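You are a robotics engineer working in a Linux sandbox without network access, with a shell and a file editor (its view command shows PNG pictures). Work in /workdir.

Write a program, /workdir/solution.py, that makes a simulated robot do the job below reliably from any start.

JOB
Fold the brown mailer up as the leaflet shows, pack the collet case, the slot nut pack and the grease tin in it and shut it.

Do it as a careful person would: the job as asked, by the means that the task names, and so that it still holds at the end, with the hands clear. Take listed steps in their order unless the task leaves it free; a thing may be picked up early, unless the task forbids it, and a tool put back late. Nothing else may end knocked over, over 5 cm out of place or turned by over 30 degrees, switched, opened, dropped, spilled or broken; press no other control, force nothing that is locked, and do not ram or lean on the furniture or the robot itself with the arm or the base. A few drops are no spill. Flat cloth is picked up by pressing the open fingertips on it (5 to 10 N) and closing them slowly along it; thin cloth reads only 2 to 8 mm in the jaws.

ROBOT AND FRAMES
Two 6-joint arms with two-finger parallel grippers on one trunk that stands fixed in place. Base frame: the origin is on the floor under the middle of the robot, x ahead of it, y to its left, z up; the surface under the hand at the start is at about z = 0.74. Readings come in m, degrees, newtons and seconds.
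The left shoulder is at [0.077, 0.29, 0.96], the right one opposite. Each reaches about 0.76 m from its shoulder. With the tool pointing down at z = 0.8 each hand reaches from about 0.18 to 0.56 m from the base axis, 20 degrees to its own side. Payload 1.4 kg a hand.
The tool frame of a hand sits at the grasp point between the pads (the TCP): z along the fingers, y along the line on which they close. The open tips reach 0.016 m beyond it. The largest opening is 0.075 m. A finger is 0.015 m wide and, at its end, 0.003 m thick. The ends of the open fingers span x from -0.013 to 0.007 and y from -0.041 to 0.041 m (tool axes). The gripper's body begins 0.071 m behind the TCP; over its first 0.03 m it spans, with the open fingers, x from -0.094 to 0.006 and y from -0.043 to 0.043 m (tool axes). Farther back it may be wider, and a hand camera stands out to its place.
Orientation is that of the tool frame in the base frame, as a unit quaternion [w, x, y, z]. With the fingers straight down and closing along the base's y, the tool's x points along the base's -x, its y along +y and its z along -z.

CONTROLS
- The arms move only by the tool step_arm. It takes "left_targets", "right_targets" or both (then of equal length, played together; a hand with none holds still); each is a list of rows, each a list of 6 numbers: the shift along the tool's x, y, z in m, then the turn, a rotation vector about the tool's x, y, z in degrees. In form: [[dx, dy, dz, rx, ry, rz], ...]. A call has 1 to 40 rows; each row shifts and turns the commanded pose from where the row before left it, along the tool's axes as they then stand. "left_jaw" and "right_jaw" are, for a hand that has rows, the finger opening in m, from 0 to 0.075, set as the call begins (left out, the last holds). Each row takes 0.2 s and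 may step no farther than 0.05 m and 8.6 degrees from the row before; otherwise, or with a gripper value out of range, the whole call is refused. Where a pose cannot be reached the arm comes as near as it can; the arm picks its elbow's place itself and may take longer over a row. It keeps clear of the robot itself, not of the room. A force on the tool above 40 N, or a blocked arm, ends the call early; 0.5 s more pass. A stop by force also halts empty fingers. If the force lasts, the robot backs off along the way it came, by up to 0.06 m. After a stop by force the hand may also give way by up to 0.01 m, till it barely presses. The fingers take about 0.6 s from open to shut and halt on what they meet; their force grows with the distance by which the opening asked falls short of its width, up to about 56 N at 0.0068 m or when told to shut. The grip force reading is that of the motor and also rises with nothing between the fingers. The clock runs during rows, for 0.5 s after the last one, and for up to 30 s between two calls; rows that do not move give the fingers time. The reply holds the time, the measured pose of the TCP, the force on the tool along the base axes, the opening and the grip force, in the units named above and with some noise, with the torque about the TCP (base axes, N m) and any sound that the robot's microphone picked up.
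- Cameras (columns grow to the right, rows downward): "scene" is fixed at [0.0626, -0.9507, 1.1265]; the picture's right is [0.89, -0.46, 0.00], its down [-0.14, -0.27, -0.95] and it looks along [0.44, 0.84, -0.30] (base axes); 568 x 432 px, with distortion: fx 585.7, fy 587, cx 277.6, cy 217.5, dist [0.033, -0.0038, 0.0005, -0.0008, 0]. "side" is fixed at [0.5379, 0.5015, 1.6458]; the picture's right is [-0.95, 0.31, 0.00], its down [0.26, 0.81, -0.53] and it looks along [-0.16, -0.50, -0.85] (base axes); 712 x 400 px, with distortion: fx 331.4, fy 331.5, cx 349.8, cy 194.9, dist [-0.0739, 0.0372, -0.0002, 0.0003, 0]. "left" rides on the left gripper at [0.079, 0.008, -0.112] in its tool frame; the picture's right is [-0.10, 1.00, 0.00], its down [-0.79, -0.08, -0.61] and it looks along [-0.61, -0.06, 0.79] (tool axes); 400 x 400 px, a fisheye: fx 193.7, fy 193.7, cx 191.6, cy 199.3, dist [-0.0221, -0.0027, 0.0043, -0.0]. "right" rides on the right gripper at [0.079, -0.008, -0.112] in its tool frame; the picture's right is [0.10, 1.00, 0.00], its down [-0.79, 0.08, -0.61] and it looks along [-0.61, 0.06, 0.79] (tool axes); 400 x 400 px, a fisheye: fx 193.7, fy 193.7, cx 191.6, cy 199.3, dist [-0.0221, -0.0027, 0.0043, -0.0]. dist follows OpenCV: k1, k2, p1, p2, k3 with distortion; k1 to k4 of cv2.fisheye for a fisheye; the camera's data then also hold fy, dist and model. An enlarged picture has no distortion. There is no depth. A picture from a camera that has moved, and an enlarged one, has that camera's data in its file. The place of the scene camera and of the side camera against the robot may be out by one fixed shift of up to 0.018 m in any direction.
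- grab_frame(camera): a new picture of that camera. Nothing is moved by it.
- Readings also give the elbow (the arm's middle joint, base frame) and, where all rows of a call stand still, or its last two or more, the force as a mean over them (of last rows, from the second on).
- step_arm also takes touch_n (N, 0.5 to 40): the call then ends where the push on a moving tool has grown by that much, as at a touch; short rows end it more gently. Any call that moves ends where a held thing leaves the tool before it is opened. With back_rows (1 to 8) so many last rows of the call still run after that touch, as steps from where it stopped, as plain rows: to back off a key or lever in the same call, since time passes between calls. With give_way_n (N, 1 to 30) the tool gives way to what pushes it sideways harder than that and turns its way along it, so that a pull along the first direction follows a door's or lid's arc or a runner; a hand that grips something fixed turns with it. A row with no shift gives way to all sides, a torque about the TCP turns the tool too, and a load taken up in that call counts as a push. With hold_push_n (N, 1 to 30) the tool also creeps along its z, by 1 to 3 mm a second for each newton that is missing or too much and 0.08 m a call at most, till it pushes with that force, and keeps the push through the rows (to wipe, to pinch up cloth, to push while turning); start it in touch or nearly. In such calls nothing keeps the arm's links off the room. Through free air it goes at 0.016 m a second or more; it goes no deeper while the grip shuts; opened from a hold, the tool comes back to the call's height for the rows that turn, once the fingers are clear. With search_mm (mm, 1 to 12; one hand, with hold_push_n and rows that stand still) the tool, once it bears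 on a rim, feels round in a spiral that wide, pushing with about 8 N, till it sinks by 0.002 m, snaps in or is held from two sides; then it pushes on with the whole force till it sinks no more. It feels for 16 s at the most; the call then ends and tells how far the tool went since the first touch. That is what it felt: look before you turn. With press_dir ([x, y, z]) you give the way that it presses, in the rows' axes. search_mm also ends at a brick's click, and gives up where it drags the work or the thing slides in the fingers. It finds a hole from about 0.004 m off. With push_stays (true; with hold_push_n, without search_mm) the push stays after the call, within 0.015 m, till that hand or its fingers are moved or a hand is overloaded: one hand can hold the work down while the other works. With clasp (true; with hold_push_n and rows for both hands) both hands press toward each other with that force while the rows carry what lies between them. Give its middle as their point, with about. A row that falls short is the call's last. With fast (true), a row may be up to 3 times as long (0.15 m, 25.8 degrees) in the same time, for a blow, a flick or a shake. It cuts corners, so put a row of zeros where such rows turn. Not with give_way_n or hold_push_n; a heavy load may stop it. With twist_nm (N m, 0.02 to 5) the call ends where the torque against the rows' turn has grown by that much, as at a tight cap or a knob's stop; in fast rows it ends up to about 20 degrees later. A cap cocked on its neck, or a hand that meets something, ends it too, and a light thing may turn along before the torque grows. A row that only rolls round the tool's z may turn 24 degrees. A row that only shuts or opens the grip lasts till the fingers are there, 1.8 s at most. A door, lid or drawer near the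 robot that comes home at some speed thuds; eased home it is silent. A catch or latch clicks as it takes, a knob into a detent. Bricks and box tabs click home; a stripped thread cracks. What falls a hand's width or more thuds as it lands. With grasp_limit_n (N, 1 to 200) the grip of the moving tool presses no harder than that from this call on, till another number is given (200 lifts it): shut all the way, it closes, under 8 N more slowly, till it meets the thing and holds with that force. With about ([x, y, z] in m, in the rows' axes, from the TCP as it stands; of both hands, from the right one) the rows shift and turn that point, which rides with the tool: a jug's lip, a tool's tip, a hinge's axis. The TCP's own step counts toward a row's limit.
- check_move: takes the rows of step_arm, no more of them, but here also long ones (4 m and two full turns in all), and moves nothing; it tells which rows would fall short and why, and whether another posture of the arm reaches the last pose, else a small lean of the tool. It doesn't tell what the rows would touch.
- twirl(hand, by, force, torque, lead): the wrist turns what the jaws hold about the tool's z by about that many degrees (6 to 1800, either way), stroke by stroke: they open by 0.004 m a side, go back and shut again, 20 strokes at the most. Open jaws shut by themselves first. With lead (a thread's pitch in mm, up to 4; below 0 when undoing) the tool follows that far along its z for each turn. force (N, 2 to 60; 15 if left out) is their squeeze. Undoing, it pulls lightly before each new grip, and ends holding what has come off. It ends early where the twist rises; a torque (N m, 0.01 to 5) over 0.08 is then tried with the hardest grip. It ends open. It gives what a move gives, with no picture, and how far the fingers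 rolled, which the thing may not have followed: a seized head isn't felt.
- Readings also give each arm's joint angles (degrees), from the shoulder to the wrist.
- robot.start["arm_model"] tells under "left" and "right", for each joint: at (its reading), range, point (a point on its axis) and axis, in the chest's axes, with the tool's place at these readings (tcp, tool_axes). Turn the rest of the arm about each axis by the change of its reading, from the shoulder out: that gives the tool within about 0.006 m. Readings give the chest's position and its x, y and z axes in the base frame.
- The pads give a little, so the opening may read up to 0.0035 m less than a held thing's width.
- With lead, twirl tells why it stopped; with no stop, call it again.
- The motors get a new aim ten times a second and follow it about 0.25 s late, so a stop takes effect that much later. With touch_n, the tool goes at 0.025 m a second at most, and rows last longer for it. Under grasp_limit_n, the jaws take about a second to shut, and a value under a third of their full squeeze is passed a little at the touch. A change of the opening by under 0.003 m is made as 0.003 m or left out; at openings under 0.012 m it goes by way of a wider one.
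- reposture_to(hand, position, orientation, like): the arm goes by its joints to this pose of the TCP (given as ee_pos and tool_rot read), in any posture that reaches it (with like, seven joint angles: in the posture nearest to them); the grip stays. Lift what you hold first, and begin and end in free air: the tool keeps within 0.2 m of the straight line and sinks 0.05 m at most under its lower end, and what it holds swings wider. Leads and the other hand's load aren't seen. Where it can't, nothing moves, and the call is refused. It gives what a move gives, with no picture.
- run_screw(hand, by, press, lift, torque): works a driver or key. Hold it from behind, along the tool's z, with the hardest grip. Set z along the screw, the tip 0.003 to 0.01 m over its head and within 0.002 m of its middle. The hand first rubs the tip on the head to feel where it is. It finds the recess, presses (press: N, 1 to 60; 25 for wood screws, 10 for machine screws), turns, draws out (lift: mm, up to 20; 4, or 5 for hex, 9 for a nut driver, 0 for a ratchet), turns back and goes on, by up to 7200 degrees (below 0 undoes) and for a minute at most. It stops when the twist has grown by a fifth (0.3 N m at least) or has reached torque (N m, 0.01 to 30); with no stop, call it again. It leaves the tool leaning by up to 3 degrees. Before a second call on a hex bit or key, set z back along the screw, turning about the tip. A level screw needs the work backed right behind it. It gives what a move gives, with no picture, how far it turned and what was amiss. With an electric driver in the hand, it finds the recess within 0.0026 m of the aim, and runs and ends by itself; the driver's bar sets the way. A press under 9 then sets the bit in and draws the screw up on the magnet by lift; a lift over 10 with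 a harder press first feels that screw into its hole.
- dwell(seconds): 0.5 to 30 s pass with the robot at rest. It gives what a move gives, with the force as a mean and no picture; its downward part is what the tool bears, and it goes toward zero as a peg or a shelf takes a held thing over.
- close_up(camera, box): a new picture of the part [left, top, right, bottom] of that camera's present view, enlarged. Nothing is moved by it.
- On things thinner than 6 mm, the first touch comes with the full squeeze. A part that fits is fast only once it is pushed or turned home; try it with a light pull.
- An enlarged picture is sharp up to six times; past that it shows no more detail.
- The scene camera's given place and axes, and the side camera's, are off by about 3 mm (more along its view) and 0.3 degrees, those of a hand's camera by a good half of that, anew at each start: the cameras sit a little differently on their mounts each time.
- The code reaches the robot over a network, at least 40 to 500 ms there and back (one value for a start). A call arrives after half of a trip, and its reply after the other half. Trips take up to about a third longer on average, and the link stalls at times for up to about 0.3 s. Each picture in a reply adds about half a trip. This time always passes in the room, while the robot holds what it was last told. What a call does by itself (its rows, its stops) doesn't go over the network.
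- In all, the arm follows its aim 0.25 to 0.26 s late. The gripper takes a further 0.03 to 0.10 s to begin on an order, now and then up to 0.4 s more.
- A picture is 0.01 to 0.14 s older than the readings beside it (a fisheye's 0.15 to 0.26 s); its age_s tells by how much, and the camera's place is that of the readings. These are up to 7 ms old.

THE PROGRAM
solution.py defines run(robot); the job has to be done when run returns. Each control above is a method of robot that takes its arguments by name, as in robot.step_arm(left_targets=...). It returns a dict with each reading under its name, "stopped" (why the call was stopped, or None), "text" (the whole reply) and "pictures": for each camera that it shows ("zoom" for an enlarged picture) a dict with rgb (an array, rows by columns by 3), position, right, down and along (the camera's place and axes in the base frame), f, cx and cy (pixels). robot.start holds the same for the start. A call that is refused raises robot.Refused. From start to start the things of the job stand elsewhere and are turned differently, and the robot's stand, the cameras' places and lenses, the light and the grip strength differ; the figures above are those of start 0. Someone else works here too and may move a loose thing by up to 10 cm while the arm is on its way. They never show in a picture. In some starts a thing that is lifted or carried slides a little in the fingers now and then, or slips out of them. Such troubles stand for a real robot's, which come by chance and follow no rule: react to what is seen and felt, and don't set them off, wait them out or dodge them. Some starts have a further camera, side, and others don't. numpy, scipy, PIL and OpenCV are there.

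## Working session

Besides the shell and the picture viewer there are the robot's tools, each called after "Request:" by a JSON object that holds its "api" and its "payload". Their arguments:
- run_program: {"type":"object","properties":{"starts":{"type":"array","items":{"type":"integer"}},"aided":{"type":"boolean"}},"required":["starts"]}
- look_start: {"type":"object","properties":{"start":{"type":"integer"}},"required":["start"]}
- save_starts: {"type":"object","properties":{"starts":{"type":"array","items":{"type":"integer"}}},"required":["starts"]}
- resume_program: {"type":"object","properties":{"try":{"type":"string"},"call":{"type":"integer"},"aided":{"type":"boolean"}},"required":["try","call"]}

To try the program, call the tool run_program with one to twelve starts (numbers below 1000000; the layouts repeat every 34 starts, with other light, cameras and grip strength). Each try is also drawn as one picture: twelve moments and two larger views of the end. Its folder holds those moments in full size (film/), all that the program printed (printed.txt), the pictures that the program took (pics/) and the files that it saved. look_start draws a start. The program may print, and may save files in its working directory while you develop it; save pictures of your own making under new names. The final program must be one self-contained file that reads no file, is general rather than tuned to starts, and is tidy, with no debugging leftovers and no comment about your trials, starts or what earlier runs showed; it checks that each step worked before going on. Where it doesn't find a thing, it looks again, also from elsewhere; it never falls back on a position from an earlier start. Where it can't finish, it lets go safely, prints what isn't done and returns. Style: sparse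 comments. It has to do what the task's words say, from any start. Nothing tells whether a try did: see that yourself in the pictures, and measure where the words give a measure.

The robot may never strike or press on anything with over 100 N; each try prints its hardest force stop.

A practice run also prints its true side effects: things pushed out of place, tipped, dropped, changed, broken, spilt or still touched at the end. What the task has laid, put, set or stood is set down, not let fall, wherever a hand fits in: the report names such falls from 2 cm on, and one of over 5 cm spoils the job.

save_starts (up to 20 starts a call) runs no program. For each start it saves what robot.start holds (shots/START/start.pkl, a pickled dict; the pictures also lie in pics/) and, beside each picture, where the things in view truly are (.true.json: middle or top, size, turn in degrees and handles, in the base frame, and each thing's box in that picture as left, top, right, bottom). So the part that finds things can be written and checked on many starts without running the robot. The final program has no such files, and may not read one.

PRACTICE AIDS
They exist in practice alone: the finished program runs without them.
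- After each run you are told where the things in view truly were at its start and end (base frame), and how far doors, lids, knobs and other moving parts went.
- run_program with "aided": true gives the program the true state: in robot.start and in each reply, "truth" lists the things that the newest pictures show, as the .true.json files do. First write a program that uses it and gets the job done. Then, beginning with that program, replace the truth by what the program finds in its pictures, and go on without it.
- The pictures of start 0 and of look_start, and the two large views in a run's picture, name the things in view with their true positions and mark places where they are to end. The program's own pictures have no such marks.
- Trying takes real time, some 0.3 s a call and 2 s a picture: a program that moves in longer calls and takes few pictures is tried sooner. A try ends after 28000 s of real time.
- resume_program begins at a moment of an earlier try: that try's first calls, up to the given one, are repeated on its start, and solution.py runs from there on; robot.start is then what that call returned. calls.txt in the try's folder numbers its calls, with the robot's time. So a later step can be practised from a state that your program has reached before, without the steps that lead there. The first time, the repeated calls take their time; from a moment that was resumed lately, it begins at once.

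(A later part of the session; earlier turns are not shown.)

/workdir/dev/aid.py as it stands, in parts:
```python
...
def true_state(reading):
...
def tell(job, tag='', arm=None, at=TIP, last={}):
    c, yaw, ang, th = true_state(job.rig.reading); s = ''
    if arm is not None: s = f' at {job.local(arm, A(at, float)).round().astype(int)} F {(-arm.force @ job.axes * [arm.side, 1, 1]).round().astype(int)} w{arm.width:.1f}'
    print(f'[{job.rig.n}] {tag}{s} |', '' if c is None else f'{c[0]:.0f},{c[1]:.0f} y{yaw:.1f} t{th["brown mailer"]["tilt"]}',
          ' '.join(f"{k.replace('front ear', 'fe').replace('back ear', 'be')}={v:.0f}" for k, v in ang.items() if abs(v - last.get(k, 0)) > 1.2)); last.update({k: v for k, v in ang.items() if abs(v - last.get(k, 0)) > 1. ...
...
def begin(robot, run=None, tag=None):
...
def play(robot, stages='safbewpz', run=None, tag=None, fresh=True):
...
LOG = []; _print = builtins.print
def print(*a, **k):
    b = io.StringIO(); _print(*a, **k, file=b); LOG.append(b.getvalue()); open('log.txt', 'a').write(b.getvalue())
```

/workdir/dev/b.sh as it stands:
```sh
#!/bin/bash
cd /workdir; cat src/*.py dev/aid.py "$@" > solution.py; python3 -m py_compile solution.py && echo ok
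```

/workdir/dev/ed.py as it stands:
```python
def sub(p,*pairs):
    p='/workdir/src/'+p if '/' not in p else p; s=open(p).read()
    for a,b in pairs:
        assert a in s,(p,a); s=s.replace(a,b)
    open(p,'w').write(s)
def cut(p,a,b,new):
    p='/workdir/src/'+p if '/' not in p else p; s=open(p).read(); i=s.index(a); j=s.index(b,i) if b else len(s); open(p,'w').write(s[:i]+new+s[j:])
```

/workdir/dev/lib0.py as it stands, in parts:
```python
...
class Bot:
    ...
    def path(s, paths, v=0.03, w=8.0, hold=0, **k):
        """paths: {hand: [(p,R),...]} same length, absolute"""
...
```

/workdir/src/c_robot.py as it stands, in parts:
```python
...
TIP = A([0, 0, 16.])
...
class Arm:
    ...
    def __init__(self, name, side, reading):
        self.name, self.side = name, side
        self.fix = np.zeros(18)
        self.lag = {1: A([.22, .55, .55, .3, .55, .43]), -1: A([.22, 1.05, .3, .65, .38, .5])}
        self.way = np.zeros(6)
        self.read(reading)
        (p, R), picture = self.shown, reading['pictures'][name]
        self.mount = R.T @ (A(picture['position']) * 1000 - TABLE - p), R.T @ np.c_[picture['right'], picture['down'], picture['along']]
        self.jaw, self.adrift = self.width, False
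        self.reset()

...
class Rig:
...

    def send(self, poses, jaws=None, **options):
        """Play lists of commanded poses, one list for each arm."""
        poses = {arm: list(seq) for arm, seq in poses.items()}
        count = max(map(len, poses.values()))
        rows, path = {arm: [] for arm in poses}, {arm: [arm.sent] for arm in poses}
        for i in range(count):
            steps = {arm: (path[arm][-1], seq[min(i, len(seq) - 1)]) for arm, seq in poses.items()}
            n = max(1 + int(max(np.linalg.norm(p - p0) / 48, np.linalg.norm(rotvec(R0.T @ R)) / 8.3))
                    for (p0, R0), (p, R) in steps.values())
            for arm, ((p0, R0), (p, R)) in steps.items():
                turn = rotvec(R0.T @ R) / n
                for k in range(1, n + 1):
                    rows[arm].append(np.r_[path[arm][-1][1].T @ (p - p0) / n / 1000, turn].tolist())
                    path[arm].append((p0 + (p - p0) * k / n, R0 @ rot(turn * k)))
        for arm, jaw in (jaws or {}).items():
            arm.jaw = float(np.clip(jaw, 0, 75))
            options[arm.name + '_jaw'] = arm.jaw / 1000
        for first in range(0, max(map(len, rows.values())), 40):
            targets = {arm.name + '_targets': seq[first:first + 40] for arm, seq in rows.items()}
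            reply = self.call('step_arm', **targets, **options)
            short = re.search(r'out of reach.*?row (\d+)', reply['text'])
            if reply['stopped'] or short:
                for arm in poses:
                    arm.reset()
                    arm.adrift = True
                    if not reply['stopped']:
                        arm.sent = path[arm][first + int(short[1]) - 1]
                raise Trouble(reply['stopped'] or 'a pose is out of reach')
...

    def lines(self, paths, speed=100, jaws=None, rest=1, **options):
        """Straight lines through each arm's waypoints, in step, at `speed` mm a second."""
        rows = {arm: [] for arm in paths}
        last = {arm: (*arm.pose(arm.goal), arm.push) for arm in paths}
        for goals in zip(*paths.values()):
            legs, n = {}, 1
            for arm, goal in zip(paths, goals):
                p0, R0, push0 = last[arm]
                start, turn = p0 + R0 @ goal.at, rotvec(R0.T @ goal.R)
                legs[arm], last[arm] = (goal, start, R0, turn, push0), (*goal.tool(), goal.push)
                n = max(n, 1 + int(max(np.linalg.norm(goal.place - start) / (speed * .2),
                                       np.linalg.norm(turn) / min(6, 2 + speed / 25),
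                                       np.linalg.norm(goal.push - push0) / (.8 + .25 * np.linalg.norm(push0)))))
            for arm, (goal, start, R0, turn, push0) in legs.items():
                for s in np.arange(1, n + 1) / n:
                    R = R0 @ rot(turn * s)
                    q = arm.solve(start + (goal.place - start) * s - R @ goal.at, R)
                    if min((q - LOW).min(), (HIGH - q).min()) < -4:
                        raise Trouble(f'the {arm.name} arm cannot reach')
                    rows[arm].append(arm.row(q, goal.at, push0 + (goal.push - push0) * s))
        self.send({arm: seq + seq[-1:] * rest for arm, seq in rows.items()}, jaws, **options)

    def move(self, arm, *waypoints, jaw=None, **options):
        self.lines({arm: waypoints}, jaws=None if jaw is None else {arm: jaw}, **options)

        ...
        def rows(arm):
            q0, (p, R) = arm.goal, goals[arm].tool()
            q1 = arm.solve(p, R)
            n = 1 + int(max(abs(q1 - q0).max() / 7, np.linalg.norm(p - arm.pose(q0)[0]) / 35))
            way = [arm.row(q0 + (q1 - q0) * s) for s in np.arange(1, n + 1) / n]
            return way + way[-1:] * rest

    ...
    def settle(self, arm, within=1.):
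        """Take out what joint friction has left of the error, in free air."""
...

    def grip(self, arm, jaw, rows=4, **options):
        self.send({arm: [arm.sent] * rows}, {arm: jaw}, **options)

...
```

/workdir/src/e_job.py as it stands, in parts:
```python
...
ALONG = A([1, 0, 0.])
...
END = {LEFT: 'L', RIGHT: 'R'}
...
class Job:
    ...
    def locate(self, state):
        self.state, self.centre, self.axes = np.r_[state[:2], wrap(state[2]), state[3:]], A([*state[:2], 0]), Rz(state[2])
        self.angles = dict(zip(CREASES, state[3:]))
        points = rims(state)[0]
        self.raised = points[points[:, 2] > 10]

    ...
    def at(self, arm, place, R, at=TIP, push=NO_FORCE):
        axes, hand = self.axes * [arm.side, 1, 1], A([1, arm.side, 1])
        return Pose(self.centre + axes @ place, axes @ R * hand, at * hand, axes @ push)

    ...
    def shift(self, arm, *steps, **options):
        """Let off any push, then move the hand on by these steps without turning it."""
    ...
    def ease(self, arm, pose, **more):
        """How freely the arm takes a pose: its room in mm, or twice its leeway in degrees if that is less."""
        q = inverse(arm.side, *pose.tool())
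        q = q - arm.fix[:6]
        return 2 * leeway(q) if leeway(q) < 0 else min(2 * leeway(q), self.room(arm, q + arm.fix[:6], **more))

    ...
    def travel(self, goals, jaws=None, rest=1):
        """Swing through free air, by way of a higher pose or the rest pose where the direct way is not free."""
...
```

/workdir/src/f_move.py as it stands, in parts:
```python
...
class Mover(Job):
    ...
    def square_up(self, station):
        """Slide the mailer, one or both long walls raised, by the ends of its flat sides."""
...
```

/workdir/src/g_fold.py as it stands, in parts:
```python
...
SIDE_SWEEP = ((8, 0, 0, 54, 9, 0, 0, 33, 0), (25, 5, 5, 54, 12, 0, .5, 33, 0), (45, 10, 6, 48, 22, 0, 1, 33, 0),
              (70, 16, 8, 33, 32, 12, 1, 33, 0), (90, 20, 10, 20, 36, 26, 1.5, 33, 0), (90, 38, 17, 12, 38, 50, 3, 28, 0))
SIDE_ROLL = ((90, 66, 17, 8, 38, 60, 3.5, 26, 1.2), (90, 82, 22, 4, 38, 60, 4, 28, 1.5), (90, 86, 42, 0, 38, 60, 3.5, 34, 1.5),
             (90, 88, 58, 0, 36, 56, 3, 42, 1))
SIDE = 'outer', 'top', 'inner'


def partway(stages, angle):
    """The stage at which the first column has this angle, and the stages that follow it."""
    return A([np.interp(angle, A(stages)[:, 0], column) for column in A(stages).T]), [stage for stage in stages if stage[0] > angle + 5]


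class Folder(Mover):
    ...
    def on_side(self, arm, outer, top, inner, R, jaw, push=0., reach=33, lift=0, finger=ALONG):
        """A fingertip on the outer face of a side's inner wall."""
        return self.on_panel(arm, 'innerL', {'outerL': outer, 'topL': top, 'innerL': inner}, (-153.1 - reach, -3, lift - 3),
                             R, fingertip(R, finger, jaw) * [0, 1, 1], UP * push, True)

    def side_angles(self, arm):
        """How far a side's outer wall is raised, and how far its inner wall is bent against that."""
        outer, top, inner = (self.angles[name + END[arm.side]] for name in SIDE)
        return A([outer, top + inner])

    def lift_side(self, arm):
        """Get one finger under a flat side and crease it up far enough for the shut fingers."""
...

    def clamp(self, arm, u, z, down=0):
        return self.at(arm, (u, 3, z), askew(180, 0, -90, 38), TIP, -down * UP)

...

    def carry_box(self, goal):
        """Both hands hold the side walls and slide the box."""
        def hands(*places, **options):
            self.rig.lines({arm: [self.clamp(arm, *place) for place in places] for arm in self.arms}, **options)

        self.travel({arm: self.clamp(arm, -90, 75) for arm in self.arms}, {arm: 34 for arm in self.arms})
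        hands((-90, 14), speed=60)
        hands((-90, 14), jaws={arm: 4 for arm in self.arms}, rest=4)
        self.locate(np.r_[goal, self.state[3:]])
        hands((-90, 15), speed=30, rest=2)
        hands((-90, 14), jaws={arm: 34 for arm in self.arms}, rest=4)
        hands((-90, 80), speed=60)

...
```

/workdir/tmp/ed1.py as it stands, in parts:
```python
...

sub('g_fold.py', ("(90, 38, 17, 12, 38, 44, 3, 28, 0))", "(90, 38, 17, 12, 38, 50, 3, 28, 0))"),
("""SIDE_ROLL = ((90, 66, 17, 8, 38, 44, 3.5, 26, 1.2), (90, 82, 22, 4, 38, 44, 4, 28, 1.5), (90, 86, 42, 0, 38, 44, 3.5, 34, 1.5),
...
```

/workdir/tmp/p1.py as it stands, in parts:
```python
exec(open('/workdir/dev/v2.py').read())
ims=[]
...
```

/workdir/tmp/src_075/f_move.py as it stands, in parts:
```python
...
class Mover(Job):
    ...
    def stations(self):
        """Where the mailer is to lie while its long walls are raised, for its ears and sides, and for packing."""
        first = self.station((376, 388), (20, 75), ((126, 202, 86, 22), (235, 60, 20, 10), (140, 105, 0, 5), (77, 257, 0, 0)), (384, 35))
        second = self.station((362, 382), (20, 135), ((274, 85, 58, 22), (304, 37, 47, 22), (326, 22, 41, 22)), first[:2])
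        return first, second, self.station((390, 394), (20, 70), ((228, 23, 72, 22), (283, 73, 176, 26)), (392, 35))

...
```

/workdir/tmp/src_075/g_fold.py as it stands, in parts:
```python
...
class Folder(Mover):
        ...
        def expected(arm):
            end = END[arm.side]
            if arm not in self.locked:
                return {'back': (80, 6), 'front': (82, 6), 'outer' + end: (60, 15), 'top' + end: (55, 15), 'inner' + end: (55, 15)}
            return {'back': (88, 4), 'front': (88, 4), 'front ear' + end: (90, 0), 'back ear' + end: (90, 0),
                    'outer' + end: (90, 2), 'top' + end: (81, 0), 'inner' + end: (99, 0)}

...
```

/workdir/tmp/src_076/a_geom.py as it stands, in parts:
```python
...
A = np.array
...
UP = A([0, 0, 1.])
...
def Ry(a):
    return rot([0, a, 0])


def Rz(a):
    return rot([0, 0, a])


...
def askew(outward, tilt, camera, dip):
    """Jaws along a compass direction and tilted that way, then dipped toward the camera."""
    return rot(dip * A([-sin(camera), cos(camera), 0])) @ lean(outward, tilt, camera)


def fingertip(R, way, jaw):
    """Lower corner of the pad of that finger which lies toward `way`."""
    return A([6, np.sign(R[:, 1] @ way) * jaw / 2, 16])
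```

View /workdir/runs/084_start41/snaps.png

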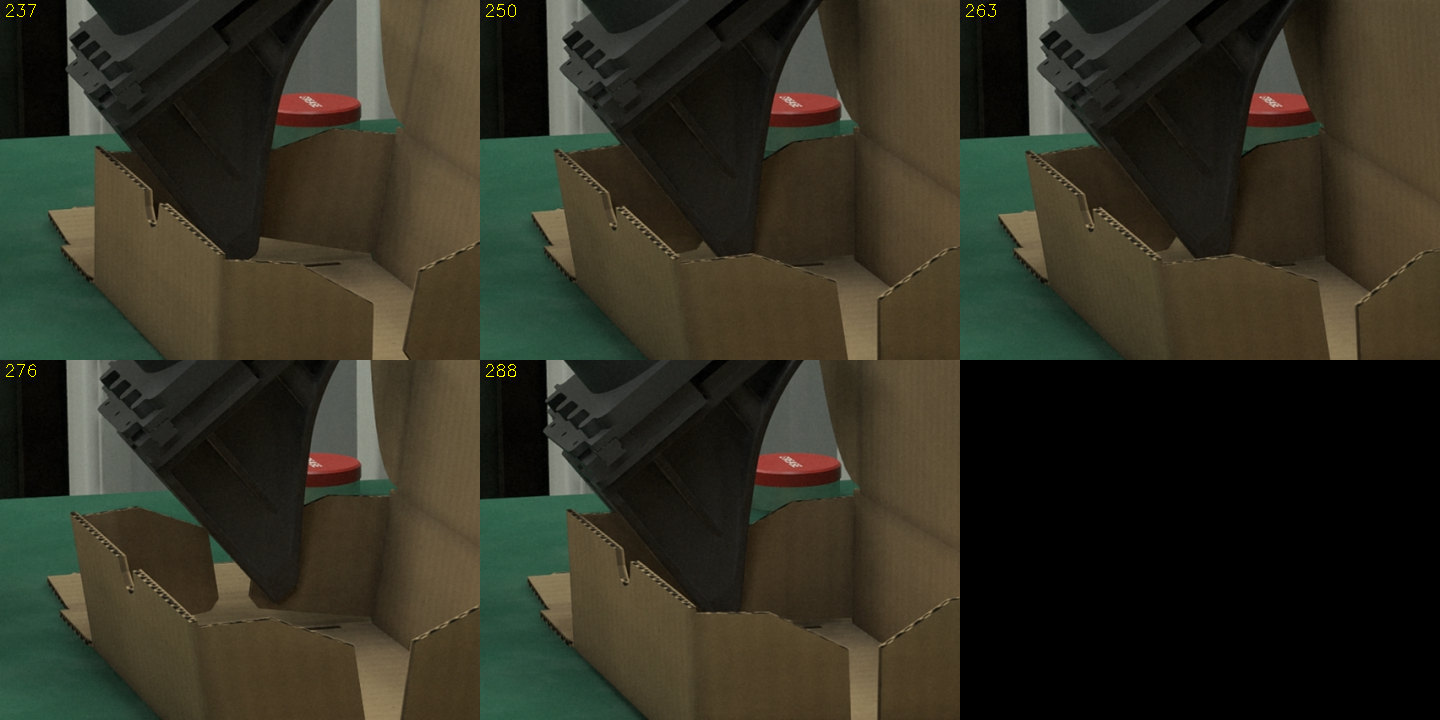

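```bash
cd /workdir && cat >> dev/aid.py <<'EOF'
def follow(job, base={}):
    c, yaw, ang, th = true_state(job.rig.reading); now = A([c[0], c[1], yaw]); base.setdefault('d', job.state[:3] - now)
    job.locate(np.r_[now + base['d'], job.state[3:]])
EOF
cat > dev/x6.py <<'EOF'
def run(robot):
    job = begin(robot, '076_start41', 'e'); L, R = job.arms; rig = job.rig; arm = L
    tell(job, 'start'); follow(job)
    for v, z0, limit, dip in ((2, 15, 8, 38), (6, 15, 8, 38), (10, 15, 8, 38), (2, 16, 8, 52), (6, 16, 8, 52), (10, 16, 8, 52), (14, 16, 8, 52), (18, 16, 8, 52)):
        follow(job)
        def pose(height, push=0): return job.at(arm, (-93, v, height), askew(180, 0, -90, dip), TIP, -push * UP)
        print('---', v, z0, limit, dip, job.ease(arm, pose(8)).round())
        try:
            job.travel({arm: pose(75)}, {arm: 44}); rig.move(arm, pose(z0 + 25), speed=60, rest=0); rig.move(arm, pose(z0), speed=60); rig.settle(arm)
            rig.move(arm, pose(z0), jaw=0, rest=14, grasp_limit_n=limit); follow(job); tell(job, f'shut {rig.reading["left_gripper_force"]}', arm)
            rig.move(arm, pose(z0 - 4, 3), pose(z0 - 9, 7), speed=25, rest=2); follow(job); tell(job, f'down {rig.reading["left_gripper_force"]}', arm)
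            job.shift(arm, UP); rig.grip(arm, 40, 3, grasp_limit_n=200); job.shift(arm, UP * 60, speed=60); tell(job, 'off')
        except Trouble as t: print('trouble', t)
    _print(''.join(LOG))
EOF
dev/b.sh dev/x6.py
```

```text
ok
```

Request:
{"api": "resume_program", "payload": {"try": "076_start41", "call": 228, "aided": true}}

```text
start 41: the program ran to its end; ended at 634 s after 96 calls; force stops 0; side effects: none; picture: runs/085_start41/film.png
truly, at the start (base frame, m): brown mailer middle [0.259, 0.145, 0.741], turned -93.0 degrees; collet case middle [0.298, -0.142, 0.75], turned 0.0 degrees; brown mailer inside top [0.263, 0.145, 0.743], turned -93.0 degrees; slot nut pack middle [0.473, -0.068, 0.751], turned -118.0 degrees; grease tin middle [0.419, 0.348, 0.749], turned -87.0 degrees; brown mailer right inner wall middle [0.25, -0.034, 0.741], turned to 0.0 degrees (shut 90.0, open 0.0); brown mailer right wall top middle [0.251, -0.005, 0.741], turned to 0.0 degrees (shut 90.0, open 0.0); brown mailer right outer wall middle [0.253, 0.025, 0.741], turned to -0.0 degrees (shut 90.0, open 0.0); brown mailer right back ear middle [0.332, 0.028, 0.741], turned to 0.0 degrees (shut 90.0, open 0.0); brown mailer right front ear middle [0.174, 0.036, 0.741], turned to -0.0 degrees (shut 90.0, open 0.0); brown mailer left outer wall middle [0.265, 0.265, 0.741], turned to -0.0 degrees (shut 90.0, open 0.0); brown mailer left wall top middle [0.267, 0.295, 0.741], turned to 0.0 degrees (shut 90.0, open 0.0); brown mailer left back ear middle [0.344, 0.254, 0.741], turned to 0.0 degrees (shut 90.0, open 0.0); brown mailer left inner wall middle [0.269, 0.324, 0.741], turned to 0.0 degrees (shut 90.0, open 0.0); brown mailer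 right lid wing middle [0.414, 0.036, 0.741], turned to 0.0 degrees (shut 90.0, open 0.0); brown mailer left front ear middle [0.186, 0.263, 0.741], turned to -0.0 degrees (shut 90.0, open 0.0)
truly, at the end (base frame, m): brown mailer middle [0.4, 0.142, 0.742], turned -90.0 degrees; collet case middle [0.242, -0.215, 0.75], turned 69.0 degrees; brown mailer inside top [0.404, 0.142, 0.743], turned -90.0 degrees; slot nut pack middle [0.236, -0.357, 0.751], turned -113.0 degrees; grease tin middle [0.467, 0.458, 0.749], turned -88.0 degrees; brown mailer left back ear middle [0.436, 0.235, 0.77], turned to 80.6 degrees (shut 90.0, open 0.0); brown mailer left front ear middle [0.366, 0.235, 0.77], turned to 81.2 degrees (shut 90.0, open 0.0); brown mailer left lid wing middle [0.472, 0.242, 0.847], turned to 4.7 degrees (shut 90.0, open 0.0); brown mailer left outer wall middle [0.401, 0.262, 0.742], turned to 0.6 degrees (shut 90.0, open 0.0); brown mailer left wall top middle [0.401, 0.292, 0.742], turned to 0.2 degrees (shut 90.0, open 0.0); brown mailer left inner wall middle [0.401, 0.321, 0.742], turned to 0.0 degrees (shut 90.0, open 0.0); brown mailer lid middle [0.473, 0.141, 0.845], turned to 0.4 degrees (shut 90.0, open 0.0); brown mailer back wall middle [0.459, 0.141, 0.768], turned to 79.7 degrees (shut 90.0, open 0.0); brown mailer front wall middle [0.342, 0.142, 0.767], turned to 81.0 degrees (shut 90.0, open 0.0); brown mailer tuck flap middle [0.486, 0.141, 0.919], turned to 0.1 degrees (shut 90.0, open 0.0); brown mailer right lid wing middle [0.473, 0.04, 0.846], turned to -1.1 degrees (shut 90.0, open 0.0)
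truly, parts that move: brown mailer right inner wall turns from 90 (shut) to 0 (open) degrees: 0 at the start, 0 to 0 on the way, 0 at the end; brown mailer right wall top turns from 90 (shut) to 0 (open) degrees: 0 at the start, 0 to 0.2 on the way, 0.2 at the end; brown mailer right outer wall turns from 90 (shut) to 0 (open) degrees: -0 at the start, -0 to 0.6 on the way, 0.6 at the end; brown mailer right back ear turns from 90 (shut) to 0 (open) degrees: 0 at the start, 0 to 82 on the way, 81.8 at the end; brown mailer right front ear turns from 90 (shut) to 0 (open) degrees: -0 at the start, -0 to 83.6 on the way, 83.3 at the end; brown mailer left outer wall turns from 90 (shut) to 0 (open) degrees: -0 at the start, -0 to 0.9 on the way, 0.6 at the end; brown mailer left wall top turns from 90 (shut) to 0 (open) degrees: 0 at the start, 0 to 0.2 on the way, 0.2 at the end; brown mailer left back ear turns from 90 (shut) to 0 (open) degrees: 0 at the start, 0 to 90.1 on the way, 80.6 at the end
[228] start | 393,128 y-88.1 t0 front=82 back=80 beL=80 wingL=5 feR=84 beR=82
--- 2 15 8 38 14.0
[235] shut 11.3 at [-91   3  15] F [0 0 0] w2.7 | 392,129 y-88.5 t0 feL=88 beL=88
[236] down 10.2 at [-93   2   5] F [-1 -1 -6] w3.0 | 391,129 y-88.8 t0 front=90 back=86 feL=85 beL=85
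[240] off | 391,129 y-88.8 t0 front=82 back=80 beL=81
--- 6 15 8 38 16.0
[247] shut 27.6 at [-93   9  18] F [0 0 1] w2.4 | 391,129 y-89.3 t0 feL=87 beL=87
[248] down 10.5 at [-92   7   5] F [ 0  0 -6] w2.7 | 391,128 y-88.8 t0 front=90 back=89 feL=88 beL=88
[252] off | 390,128 y-88.8 t0 front=82 back=80 feL=85 beL=81
--- 10 15 8 38 18.0
[259] shut 10.8 at [-91  13  17] F [0 0 0] w2.7 | 392,131 y-87.6 t0 feL=88 beL=89
[260] down 10.1 at [-92   6   4] F [ -1   2 -10] w2.7 | 393,131 y-87.2 t0 front=83 back=92
[264] off | 398,133 y-86.1 t0 front=82 back=80 feL=85 beL=81
--- 2 16 8 52 -3.0
[271] shut 11.2 at [-90   1  15] F [0 0 0] w2.4 | 397,135 y-86.9 t0 front=80 feL=89
[272] down 11.2 at [-90   0  11] F [  0   7 -23] w2.4 | 395,134 y-88.1 t0 
[276] off | 395,134 y-88.1 t0 front=76 feL=85
--- 6 16 8 52 -3.0
[283] shut 10.9 at [-92  10  19] F [ 0  0 -1] w2.7 | 397,134 y-86.9 t0 feL=88 beL=88
[284] down 10.1 at [-91   5   6] F [  2   4 -13] w2.7 | 396,134 y-87.3 t0 front=80 back=90 feL=89
[288] off | 397,134 y-87.3 t0 back=80 feL=85 beL=81
--- 10 16 8 52 -2.0
[295] shut 10.8 at [-93   4  14] F [0 0 1] w2.7 | 395,136 y-88.8 t0 front=78 feL=87 beL=87
[296] down 10.2 at [-92   4   7] F [  0   2 -13] w3.0 | 395,136 y-88.8 t0 front=83 back=83
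[300] off | 394,136 y-89.3 t0 front=81 back=80 feL=85 beL=81
--- 14 16 8 52 0.0
[307] shut 10.9 at [-90  15  18] F [0 0 0] w2.7 | 394,139 y-90.0 t0 feL=90 beL=90
[308] down 8.5 at [-91  10   6] F [ -1   6 -13] w2.7 | 395,138 y-90.5 t0 back=90
[312] off | 399,139 y-90.5 t0 back=80 feL=85 beL=81
--- 18 16 8 52 3.0
[319] shut 11.6 at [-92  13  15] F [0 0 0] w2.7 | 400,141 y-90.0 t0 feL=88 beL=88
[320] down 9.2 at [-91   9   5] F [  0   8 -22] w2.7 | 400,142 y-90.5 t0 front=80 back=87
[324] off | 400,142 y-90.5 t0 front=81 back=80 feL=81 beL=81
```

```bash
cd /workdir && cat src/f_move.py && cat dev/ed.py dev/q.sh dev/strip.py
```

```text
# ---------------------------------------------------------------- making room and bringing the mailer round
DIP = 26
BITE = 11
# Places on the flat mailer's edge that a fingertip can push, with the edge's outward direction.
EDGES = [(s * u, v, 90 - s * (90 - normal)) for s in (1, -1) for u, v, normal in (
    (204.2, 0, 0), (140, 76, 0), (140, -76, 0), (125.8, 171, 0), (128, 95.5, 60), (128, -95.5, -60), (104, 196.7, 70),
    (50, -106.6, -90), (40, 257.3, 90))]
# Where the fingers come low while folding.
LANES = [(s * u, v) for s in (1, -1) for u, v in ((235, -25), (235, 35), (170, -75), (170, 60), (160, 170), (0, 260), (110, 260))]


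def clasps():
    """Pairs of edge places that face each other, with the direction from the first to the second and the edges' own."""
    for *a, out_a in EDGES:
        for *b, out_b in EDGES:
            way = np.degrees(np.arctan2(b[1] - a[1], b[0] - a[0]))
            skews = wrap(A([out_a + 180, out_b]) - way)
            if abs(skews).max() < 24 and a != b:
                yield A([(*a, 0), (*b, 0)]), way, skews


def distance_to(states, spots):
    """For each cell of the table, how far it is from the mailer in these states and from fingers at these spots."""
    free = np.ones(GRID.shape[:2], 'u1')
    for state in states:
        for outline in np.split(rims(state)[0], CUTS):
            cv2.fillPoly(free, [cells(outline)[:, ::-1].copy()], 0)
    for spot in spots:
        cv2.circle(free, cells(spot)[::-1].tolist(), 35 // CELL, 0, -1)
    return cv2.distanceTransform(free, cv2.DIST_L2, 5) * CELL


class Station:
    """Where the mailer may lie for a step: ranges of x and y, and spheres round it (u, v, z, radius) that must clear the room."""

    def __init__(self, bench, xs, ys, outposts, wish):
        self.bench, self.outposts = bench, A(outposts, float)
        self.xs, self.ys = np.maximum(xs, bench.near + 85), np.minimum(ys, bench.left - 250)
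        places = [A([x, y, -90]) for x in np.linspace(*self.xs, 5) for y in np.linspace(*self.ys, 12)]
        self.goal = max(places, key=lambda place: self.room(place) - np.linalg.norm((place[:2] - wish[:2]) * (.3, .06)))

    def room(self, state):
        centres = self.outposts[:, :3] @ Rz(state[2]).T + (*state[:2], 0)
        return min((self.bench.room(centres) - self.outposts[:, 3]).min(), 22)

    def suits(self, state):
        x, y, yaw = state[:3]
        return (self.xs[0] - 5 < x < self.xs[1] + 9 and self.ys[0] - 18 < y < self.ys[1] + 10 and abs(yaw + 90) < 4.5
                and self.room(state) > self.room(self.goal) - 9)


class Mover(Job):
    def find(self, thing, arm=None):
        """Make sure where a thing lies: from where the arm stands, else in the last views, else by looking around."""
        def seen(views):
            if thing.place is not None and thing.refine(views):
                return True
            thing.search(views, self.bench.on_table(GRID) & (self.bench.off_leaflet(GRID) > 15))
            return thing.place is not None and thing.refine(views)

        last = thing.place
        if seen([self.look(arm)] if arm else self.views):
            return
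        targets = [(x, y, 0) for y in (-250, 300, 0, -450) for x in (400, 520)]
        for target in targets if last is None else [last, *targets]:
            hand = self.left if target[1] > self.centre[1] else self.right
            poses = [self.sight(hand, target, *sight) for sight in SIGHTS]
            pose = max(poses, key=lambda pose: min(self.ease(hand, pose, floor=60), 25))
            if self.ease(hand, pose, floor=60) > 10:
                self.travel({self.other(hand): self.rest(self.other(hand))})
                self.travel({hand: pose}, rest=2)
                if seen([self.look(hand)]):
                    return
        raise Trouble(f'the {thing.name} is not to be found')

    def grasp(self, thing, place, heading, dip, height=0, push=0):
        """Jaws across a thing, the camera toward `heading`; the tool point is the middle of its underside."""
        R = askew(heading - 90, 0, heading, dip)
        at = TIP + R.T @ Rz(heading) @ A([(-15 - thing.berth[1]) * dip / DIP, 0, BITE - thing.size[2]])
        return Pose(place + UP * height, R, at, -push * UP)

    def grasp_ease(self, arm, thing, place, heading, dip):
        others = [other for other in self.things if other is not thing and other.place is not None]
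        low = self.ease(arm, self.grasp(thing, place, heading, dip), jaw=thing.size[1] + 22, things=others)
        return low if low < 0 else min(low, self.ease(arm, self.grasp(thing, place, heading, dip, 60)))

    def best_grasp(self, thing, dips, arms):
        """The arm, heading and dip that take a thing most freely, and how freely."""
        headings = range(60, 301, 20) if thing.round else (thing.yaw % 360, (thing.yaw + 180) % 360)
        options = [(arm, heading, dip) for arm in arms for heading in headings for dip in dips]
        ease, _, best = max((min(self.grasp_ease(arm, thing, thing.place, heading, dip), 22) - abs(dip - DIP) / 12 - abs(heading - 180) / 90
                             + arm.side * (thing.place[1] - 30) / 80, -k, (arm, heading, dip)) for k, (arm, heading, dip) in enumerate(options))
        return best, self.grasp_ease(best[0], thing, thing.place, *best[1:])

    def holds(self, arm, thing):
        return thing.size[1] - 4 < arm.width < thing.size[1] + 3

    def carry(self, arm, thing, *waypoints, **options):
        if self.holds(arm, thing):
            self.rig.move(arm, *waypoints, **options)
        if not self.holds(arm, thing):
            raise Trouble(f'the {thing.name} is not in the hand')

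    def pick_up(self, thing, dips, arms, height):
        """Look at a thing from close by, take it and lift it; returns arm, heading and dip, or None if no grasp is free."""
        for _ in range(8):
            (arm, heading, dip), ease = self.best_grasp(thing, dips, arms)
            if ease < 3:
                return None
            place, yaw, opening = thing.place, thing.yaw, thing.size[1] + 22
            self.travel({self.other(arm): self.rest(self.other(arm))})
            self.travel({arm: self.grasp(thing, place, heading, dip, 60)}, {arm: opening}, rest=2)
            self.find(thing, arm)
            turn = 0 if thing.round else wrap(2 * (thing.yaw - yaw)) / 2
            if np.linalg.norm(thing.place - place) > 15 or abs(turn) > 15:
                continue
            place, heading = thing.place, heading + turn
            with suppress(Trouble):
                self.rig.move(arm, self.grasp(thing, place, heading, dip, 28), speed=60, rest=0)
                self.rig.settle(arm)
                self.rig.move(arm, self.grasp(thing, place, heading, dip), speed=30)
                self.rig.grip(arm, thing.size[1] - 4.5, 5)
                self.carry(arm, thing, self.grasp(thing, place, heading, dip, height), speed=60)
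                return arm, heading, dip
            self.rig.grip(arm, 75)
            self.rig.move(arm, self.grasp(thing, place, heading, dip, 70), speed=60, rest=2)
            self.find(thing, arm)
        raise Trouble(f'the {thing.name} cannot be picked up')

    def put_down(self, arm, thing, dip):
        """Lower a thing to the table where it is, if the hand still has it, and lift the hand."""
        at, (p, R) = self.grasp(thing, UP, 0, dip).at, arm.pose(arm.goal)
        thing.place, thing.yaw = (p + R @ at) * (1, 1, 0), np.degrees(np.arctan2(R[1, 0], R[0, 0]))
        if self.holds(arm, thing):
            low = Pose(thing.place, R, at)
            with suppress(Trouble):
                self.rig.move(arm, low, Pose(thing.place, R, at, -3 * UP), speed=25)
            self.rig.move(arm, low, jaw=thing.size[1] + 16, rest=3)
        self.rig.move(arm, Pose(thing.place + UP * 60, R, at), speed=60, rest=2)

    def park(self, thing, now, later):
        """Set a thing down where it is out of the way now and, if it can be, later as well."""
        held = self.pick_up(thing, (DIP, 38, 12, 0, -15), self.arms, 40)
        if not held:
            raise Trouble(f'the {thing.name} is out of reach')
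        arm, heading, dip = held
        start, apart = thing.place, np.full(now.shape, 130.)
        for other in self.things:
            if other is not thing and other.place is not None:
                apart = np.minimum(apart, np.linalg.norm(GRID - other.place, axis=2))
        merit = np.minimum(later, 75) + apart / 3 - np.linalg.norm(GRID - start, axis=2) / 25 + np.minimum(self.bench.room(GRID), 130) / 6
        merit[(now < thing.radius + 18) | (apart < 85) | ~self.bench.on_table(GRID, thing.radius + 15)] = -np.inf
        spots, merit = GRID[::4, ::4].reshape(-1, 3), merit[::4, ::4].ravel()
        order = np.argsort(-merit)[:np.isfinite(merit).sum()]
        choices = ((spot, turn, bow) for spot in spots[order] for turn in (180, 180 - 35 * arm.side, 180 - 70 * arm.side, 180 + 35 * arm.side)
                   if min(self.grasp_ease(arm, thing, spot, turn, d) for d in (dip, DIP)) > 14 for bow in (0, 50, 100))
        for spot, turn, bow in choices:
            way = [self.grasp(thing, start + (spot - start) * s - ALONG * bow * sin(180 * s ** .6), heading + (turn - heading) * s, dip, 40)
                   for s in np.linspace(0, 1, 10)[1:]]
            if min(self.ease(arm, pose, jaw=thing.size[1]) for pose in way) > 2 and self.bench.room(A([pose.place for pose in way])).min() > thing.radius:
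                break
        else:
            spot, turn, way = start, heading, [self.grasp(thing, start, heading, dip, 40)]
        with suppress(Trouble):
            self.carry(arm, thing, *way, self.grasp(thing, spot, turn, dip, 12), speed=90, rest=0)
        self.put_down(arm, thing, dip)
        self.find(thing, arm)
        if spot is start:
            raise Trouble(f'there is no room to put the {thing.name} aside')

    def clear(self, now, later):
        """Move aside whatever lies in the area needed now; True if anything had to be moved."""
        moved = False
        for _ in range(8):
            blocking = [thing for thing in self.things if now[tuple(cells(thing.place))] < thing.radius + 6]
            if not blocking:
                return moved
            self.park(max(blocking, key=lambda thing: self.best_grasp(thing, (DIP, 12), self.arms)[1]), now, later)
            moved = True
        raise Trouble('the things cannot be got out of the way')

    def pad(self, arm, clasp, state, dip, gap=0, height=0, down=0., squeeze=0., pull=NO_FORCE):
        """The outer finger's pad against the flat mailer's edge."""
        (spots, way, skews), axes, k = clasp, Rz(state[2]), self.arms.index(arm)
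        R, inward = Rz(skews[k]) @ askew(way + 90 + 90 * arm.side, 7, way - 90, dip), arm.side * unit(spots[1] - spots[0])
        place = (*state[:2], height) + axes @ (spots[k] - inward * gap)
        return Pose(place, axes @ R, fingertip(R, -inward, 75), axes @ inward * squeeze + pull - down * UP)

    def stroke(self, clasp, path):
        """How far along a path this clasp can take the mailer, and each hand's dip."""
        def reach(arm, dip):
            for k, state in enumerate(path):
                pose = self.pad(arm, clasp, state, dip, 8)
                if abs(wrap(state[2] + clasp[1] + 90)) > 48 or not self.bench.on_table(pose.place, 12) or self.ease(arm, pose) < 9:
                    return k
            return len(path)

        best = [max((reach(arm, dip), -dip) for dip in (3, 14, 26)) for arm in self.arms]
        return min(best)[0] - 1, [-dip for _, dip in best]

    def routes(self, goal):
        """Ways to the goal on which the mailer clears the leaflet and the wall, the shortest first."""
        def middle(state):
            return A([*(state[:2] + (Rz(state[2]) @ MIDDLE)[:2]), state[2]])

        def room(path):
            return min(self.bench.room(outline @ Rz(yaw).T + (x, y, 0)).min() for x, y, yaw in path)

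        outline, start, end = rims(flat(0, 0, 0))[0][::4], middle(self.state), middle(goal)
        end[2] = start[2] + wrap(end[2] - start[2])
        turns = [start[:2], end[:2], *((x, end[1] + y) for x in np.minimum((400, 440), self.bench.wall - 238) for y in (-40, 0, 40, 80, 120))]
        ways = [[start, end], *([start, (*turn, start[2]), (*turn, end[2]), end] for turn in turns)]
        ways += [[start, (*turn, (start[2] + end[2]) / 2), end] for turn in turns[2:]]
        paths = []
        for way in map(A, ways):
            path = [start]
            for a, b in zip(way, way[1:]):
                path += list(np.linspace(a, b, 1 + int(np.ceil(np.linalg.norm((b - a) / (25, 25, 7)))))[1:])
            paths.append(A([(*(point[:2] - (Rz(point[2]) @ MIDDLE)[:2]), point[2]) for point in path]))
        least = min(room(paths[0][[0, -1]]) - 2, 10)
        return sorted((path for path in paths if room(path) > least), key=len)

    def plan(self, goal):
        """The strokes that bring the mailer to its goal: each a clasp, the dips and a path."""
        plans = []
        for path in self.routes(goal):
            strokes = []
            while len(path) > 1:
                _, (steps, dips), clasp = max(((found[0] - abs(clasp[2]).max() / 10 - 5 * self.slips.count(clasp[0].tolist()) + 3 * (found[0] == len(path) - 1), found, clasp) for clasp in clasps()
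                                               for found in [self.stroke(clasp, path)]), key=lambda choice: (choice[1][0] > 0, choice[0]))
                if steps < 1:
                    break
                strokes.append((clasp, dips, path[:steps + 1]))
                path = path[steps:]
            else:
                plans.append(strokes)
                if len(strokes) == 1 or len(plans) == 3:
                    break
        if not plans:
            raise Trouble('the mailer cannot be brought within reach')
        return min(plans, key=len)

    def drag(self, clasp, dips, path):
        """Clasp the flat mailer between two finger pads and slide it along a path."""
        def hands(state, *how, pulls=(NO_FORCE, NO_FORCE)):
            return {arm: self.pad(arm, clasp, state, dip, *how, pull=pull) for arm, dip, pull in zip(self.arms, dips, pulls)}

        def through(*stages, **options):
            return self.rig.lines({arm: [stage[arm] for stage in stages] for arm in self.arms}, **options)

        here, end = path[0], path[-1]
        self.travel(hands(here, 9, 45), {arm: 75 for arm in self.arms})
        through(hands(here, 9, 10), rest=0)
        through(hands(here, 9, 0), hands(here, 9, 0, 3), speed=25)
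        through(hands(here, 0, 0, 3, 2), hands(here, 0, 0, 2, 6), speed=25)
        for k, (a, b) in enumerate(zip(path, path[1:])):
            tips = [arm.point(pose.at) for arm, pose in hands(a).items()]
            tell(self, f'span {np.linalg.norm(tips[1] - tips[0]) - np.linalg.norm(clasp[0][1] - clasp[0][0]):.0f} z {tips[0][2]:.1f} {tips[1][2]:.1f}') if k < 2 else 0
            if np.linalg.norm(tips[1] - tips[0]) < np.linalg.norm(clasp[0][1] - clasp[0][0]) - 32:
                raise Trouble('a finger slips off the edge')
            steps = (*(b - a)[:2], 0) + clasp[0] @ (Rz(b[2]) - Rz(a[2])).T
            through(hands(b, 0, 0, 1, 6, pulls=[.8 * step / (np.linalg.norm(step) + 2) for step in steps]), speed=60, rest=0)
            self.locate(np.r_[b, self.state[3:]])
        through(hands(end, 0, 0, .8, 5), hands(end, 0, 2, 0, 1), hands(end, 10, 4), hands(end, 14, 45), speed=50)

    def choose_stations(self):
        """Where the mailer is to lie while its long walls are raised, for its ears and sides, and for packing."""
        first = Station(self.bench, (376, 388), (20, 75), ((126, 202, 86, 22), (235, 60, 20, 10), (140, 105, 0, 5), (77, 257, 0, 0)), (384, 35))
        second = Station(self.bench, (362, 386), (20, 135), ((274, 85, 58, 22), (304, 37, 47, 22), (326, 22, 41, 22)), first.goal)
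        third = Station(self.bench, (390, 394), (20, 70), ((228, 23, 72, 22), (283, 73, 176, 26)), (392, 35))
        self.stations = first, second, third

    def square_up(self, station):
        """Slide the mailer, one or both long walls raised, by the ends of its flat sides."""
        def slide():
            count = 2 + int(np.linalg.norm((self.state[:3] - station.goal) / (25, 25, 7)))
            self.drag((A([(-204.2, 0, 0), (204.2, 0, 0)]), 0, (0, 0)), (3, 3), np.linspace(self.state[:3], station.goal, count))

        if all(abs(self.angles['outer' + end]) + abs(self.angles['top' + end] + self.angles['inner' + end]) < 7 for end in 'LR'):
            self.attempt('squaring the mailer up', slide, None, lambda: station.suits(self.state), 2, needed=False)

    def arrange(self):
        """Bring the mailer before the robot with its lid away from it, and put the things out of the way."""
        self.choose_stations()
        goal, second = (station.goal for station in self.stations[:2])
        lanes = [(x, y, 0) + Rz(yaw) @ (u, v, 0) for x, y, yaw in (goal, second) for u, v in LANES]
        for _ in range(20):
            for thing in self.things:
                self.find(thing)
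            if self.stations[0].suits(self.state):
                self.work_area = distance_to([self.state, flat(*second)], lanes)
                if not self.clear(self.work_area, self.work_area):
                    return
                self.inspect()
                continue
            strokes = self.plan(goal)
            areas = [([flat(*state) for state in path], [self.pad(arm, clasp, state, 0, 8).place for state in path for arm in self.arms])
                     for clasp, _, path in strokes]
            later = distance_to(sum((area[0] for area in areas), [flat(*second)]), sum((area[1] for area in areas), lanes))
            if self.clear(distance_to(*areas[0]), later):
                self.inspect()
                continue
            clasp, dips, path = strokes[0]
            try:
                self.drag(clasp, dips, path)
            except Trouble as trouble:
                print(f'sliding the mailer: {trouble}')
                self.back_off()
            self.inspect()
            if (abs(wrap(self.state[:3] - path[-1])) > (20, 20, 8)).any():
                self.slips.append(clasp[0].tolist())
        raise Trouble('the mailer cannot be brought into place')
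def sub(p,*pairs):
    p='/workdir/src/'+p if '/' not in p else p; s=open(p).read()
    for a,b in pairs:
        assert a in s,(p,a); s=s.replace(a,b)
    open(p,'w').write(s)
def cut(p,a,b,new):
    p='/workdir/src/'+p if '/' not in p else p; s=open(p).read(); i=s.index(a); j=s.index(b,i) if b else len(s); open(p,'w').write(s[:i]+new+s[j:])
#!/bin/bash
# q.sh RUN_startN AFTER_PATTERN LINES
awk "/$2/{f=1} f" /workdir/runs/$1/log.txt | sed 's/ t0 */ /; s/  */ /g; s/\[ /[/g; s/(the readings.*//' | grep -v "${4:-^xxx}" | cut -c1-${W:-135} | head -${3:-30}
import glob, re
s = ''.join(open(f).read() for f in sorted(glob.glob('/workdir/src/*.py')))
s = ''.join(l for l in s.splitlines(True) if not re.match(r'\s*tell\(', l))
assert 'tell(' not in s
open('/workdir/solution.py', 'w').write(s); compile(s, 'solution.py', 'exec'); print('final', s.count('\n'), 'lines')
```

```bash
cd /workdir && rm -rf tmp/src_085 && cp -r src tmp/src_085 && cat > tmp/e1.py <<'EOF'
import sys; sys.path.insert(0, '/workdir/dev')
from ed import *
sub('c_robot.py', ("        self.jaw, self.adrift = self.width, False\n", "        self.jaw, self.adrift, self.gentle = self.width, False, False\n"),
("""            options[arm.name + '_jaw'] = arm.jaw / 1000
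""", """            options[arm.name + '_jaw'] = arm.jaw / 1000
            if arm.gentle or squeeze:
                options['grasp_limit_n'], arm.gentle = squeeze or 200, bool(squeeze)
"""),
('''    def send(self, poses, jaws=None, **options):
        """Play lists of commanded poses, one list for each arm."""
        poses = {arm: list(seq) for arm, seq in poses.items()}
''', '''    def send(self, poses, jaws=None, squeeze=None):
        """Play lists of commanded poses, one list for each arm; `squeeze` limits the grip until the jaws are next set."""
        poses, options = {arm: list(seq) for arm, seq in poses.items()}, {}
'''),
("def lines(self, paths, speed=100, jaws=None, rest=1, **options):", "def lines(self, paths, speed=100, jaws=None, rest=1, squeeze=None):"),
("for arm, seq in rows.items()}, jaws, **options)", "for arm, seq in rows.items()}, jaws, squeeze)"),
("""    def grip(self, arm, jaw, rows=4, **options):
        self.send({arm: [arm.sent] * rows}, {arm: jaw}, **options)""", """    def grip(self, arm, jaw, rows=4):
        self.send({arm: [arm.sent] * rows}, {arm: jaw})"""))
cut('g_fold.py', "    def clamp(self", "    def carry_box", '''    def clamp(self, arm, u, z, down=0, v=3):
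        return self.at(arm, (u, v, z), askew(180, 0, -90, 38), TIP, -down * UP)

    def hold_wall(self, arm):
        """Grip a finished side wall and bear down on it."""
        self.travel({arm: self.clamp(arm, -90, 75)}, {arm: 34})
        self.rig.move(arm, self.clamp(arm, -90, 14), speed=60)
        self.rig.move(arm, self.clamp(arm, -90, 14), jaw=3, rest=4)
        self.rig.move(arm, self.clamp(arm, -90, 14, 9), speed=30)
        tell(self, 'wall held', arm)

    def hold_ears(self, arm, v):
        """Pinch the tips of both ears lightly and draw them down, which sets the front and back walls upright."""
        height = np.interp(min(self.angles['front'], self.angles['back']), (72, 81), (22, 15))
        self.rig.move(arm, self.clamp(arm, -95, 38, 0, v), self.clamp(arm, -94, height, 0, v), speed=60)
        self.rig.settle(arm)
        self.rig.move(arm, self.clamp(arm, -93, height, 0, v), jaw=0, rest=14, squeeze=8)
        tell(self, 'ears', arm)
        self.rig.move(arm, *(self.clamp(arm, -93, z, push, v) for z, push in ((height - 4, 3), (6, 7), (5, 10))), speed=25)
        tell(self, 'ears held', arm)

    def let_go(self, arm, rise):
        self.shift(arm, UP)
        self.rig.grip(arm, 40, 3)
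        self.shift(arm, (0, -rise / 8, rise), speed=80)

    def lock_side(self, arm, clicks, first):
        """Squeeze a rolled side together, ease the grip and stroke it downward until both tabs click home."""
        rig, other = self.rig, self.other(arm)
        rig.move(arm, self.clamp(arm, -80, 18), jaw=34, speed=30, rest=2)
        for stroke, (height, slack, v) in enumerate(LOCK_STROKES):
            with suppress(Trouble):
                if stroke:
                    rig.move(arm, self.clamp(arm, -85, 14), jaw=22, speed=30, rest=2)
                if stroke and first:
                    self.let_go(other, 20)
                    self.hold_ears(other, v)
                rig.move(arm, self.clamp(arm, -89, height), jaw=2, speed=30, rest=4)
                tell(self, 'shut', arm)
                if 7 < arm.width < 10.5:
                    rig.grip(arm, arm.width + slack, 6)
                    tell(self, f'eased {rig.reading[arm.name + "_gripper_force"]}', arm)
                    rig.move(arm, *(self.clamp(arm, -89, height - sink, push) for sink, push in ((0, 5), (3, 9), (5, 11))), speed=15, rest=2)
            tell(self, f'slid {rig.reading[arm.name + "_gripper_force"]}', arm)
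            if rig.clicks >= clicks or arm.width < 7:
                break
        with suppress(Trouble):
            rig.move(arm, self.clamp(arm, -89, 14), jaw=60, speed=30, rest=3)
        rig.move(arm, self.clamp(arm, -89, 75), speed=60)

    def catch_side(self, arm):
        """Take up a rolled side that has sprung open: one finger raises its outer wall, the other bends its inner wall down."""
        def pose(u, z, tilt, jaw):
            R = Ry(-tilt) @ askew(180, 0, -90, 34)
            return self.at(arm, (u, 0, z), R, fingertip(R, -ALONG, jaw) * [0, 1, 1])

        self.travel({arm: pose(-165, 70, 35, 70)}, {arm: 70})
        self.rig.move(arm, pose(-160, 36, 35, 70), pose(-97, 36, 35, 70), speed=60)
        tell(self, 'caught')
        for stage in ((-97, 34, 15, 50), (-97, 22, 0, 44)):
            self.rig.move(arm, pose(*stage), jaw=stage[3], speed=40)
            tell(self, 'caught')

    def sweep_side(self, arm, reached):
        """Sweep a side up with one fingertip and roll its inner wall over the ears."""
        raised, bent = self.side_angles(arm)

        def pose(outer, top, inner, tilt, dip, jaw, push, reach, inward, lift=0):
            R = Rz(np.interp(outer, (25, 70), (24, 0))) @ Ry(-tilt) @ askew(180, 0, -90, dip)
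            pose = self.on_side(arm, outer, max(top, (bent - inner) * (raised > 25)), inner, R, jaw, push, reach, lift)
            pose.push += self.axes @ ALONG * arm.side * inward
            return pose

        def through(stages):
            for stage in stages:
                self.rig.move(arm, pose(*stage), jaw=stage[5], speed=50, rest=0)
            tell(self, f'{stage}', arm, pose(*stage).at * [1, arm.side, 1])

        if raised > 25:
            start, stages = partway(SIDE_SWEEP[:-1], raised)
            self.travel({arm: pose(*start[:6], 0, 33, 0, -35)}, {arm: start[5]})
            through([start, *stages, SIDE_SWEEP[-1]])
        else:
            self.lift_side(arm)
            through([(8, 0, 0, 54, 9, 0, 0, 70, 0), *SIDE_SWEEP])
        reached((52, 15), (35, 20), (12, 10))
        through(SIDE_ROLL)

    def roll_side(self, arm, clicks, expected):
        """Roll a side in and lock it while the other hand holds the far end; `expected` follows how far it has got."""
        other, first, end = self.other(arm), arm is self.right, END[arm.side]

        def reached(*angles):
            expected.update(zip((name + end for name in SIDE), angles))

        reached(*((self.angles[name + end], doubt) for name, doubt in zip(SIDE, (10, 12, 2))))
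        if first:
            expected.update({'back': (80, 6), 'front': (82, 6)})
            self.square_up(self.stations[1])
            self.travel({other: self.clamp(other, -95, 75)}, {other: 44})
            self.hold_ears(other, LOCK_STROKES[0][2])
        else:
            self.hold_wall(other)
        if self.side_angles(arm).sum() > 135:
            self.catch_side(arm)
        else:
            self.sweep_side(arm, reached)
        reached((70, 20), (60, 20), (80, 25))
        try:
            self.lock_side(arm, clicks, first)
        finally:
            if self.rig.clicks >= clicks:
                reached((90, 2), (81, 0), (99, 0))
                expected.update({'back': (88, 4), 'front': (88, 4), 'front ear' + end: (90, 0), 'back ear' + end: (90, 0)})
        self.let_go(other, 75)
        tell(self, 'out')

''')
sub('g_fold.py', ("SIDE = 'outer', 'top', 'inner'\n", "# Height of the grip on the side, its slack, and where the other hand takes the far ears.\nLOCK_STROKES = ((22, 1., 6.5), (18, .7, 2.5), (22, 1.3, 10.5), (15, 1., 6.5), (22, .6, -1), (18, 1., 14))\nSIDE = 'outer', 'top', 'inner'\n"))
EOF
python3 tmp/e1.py && grep -n "leave_wall\|\*\*options" src/*.py | head -20
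cat > dev/x6.py <<'EOF'
def run(robot): play(robot, 'w', '076_start41', 'e', fresh=False)
EOF
dev/b.sh dev/x6.py
```

```text
src/c_robot.py:134:            reply = self.call('step_arm', **targets, **options)
src/c_robot.py:172:    def move(self, arm, *waypoints, jaw=None, **options):
src/c_robot.py:173:        self.lines({arm: waypoints}, jaws=None if jaw is None else {arm: jaw}, **options)
src/e_job.py:48:    def shift(self, arm, *steps, **options):
src/e_job.py:55:        self.rig.move(arm, *(Pose(place, R) for place in places[1:]), **options)
src/f_move.py:100:    def carry(self, arm, thing, *waypoints, **options):
src/f_move.py:102:            self.rig.move(arm, *waypoints, **options)
src/f_move.py:250:        def through(*stages, **options):
src/f_move.py:251:            return self.rig.lines({arm: [stage[arm] for stage in stages] for arm in self.arms}, **options)
src/g_fold.py:340:        def hands(*places, **options):
src/g_fold.py:341:            self.rig.lines({arm: [self.clamp(arm, *place) for place in places] for arm in self.arms}, **options)
src/i_close.py:5:    def both(self, pose, *stages, **options):
src/i_close.py:6:        return self.rig.lines({arm: [pose(arm, *stage) for stage in stages] for arm in self.rig.arms}, **options)
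ok
```

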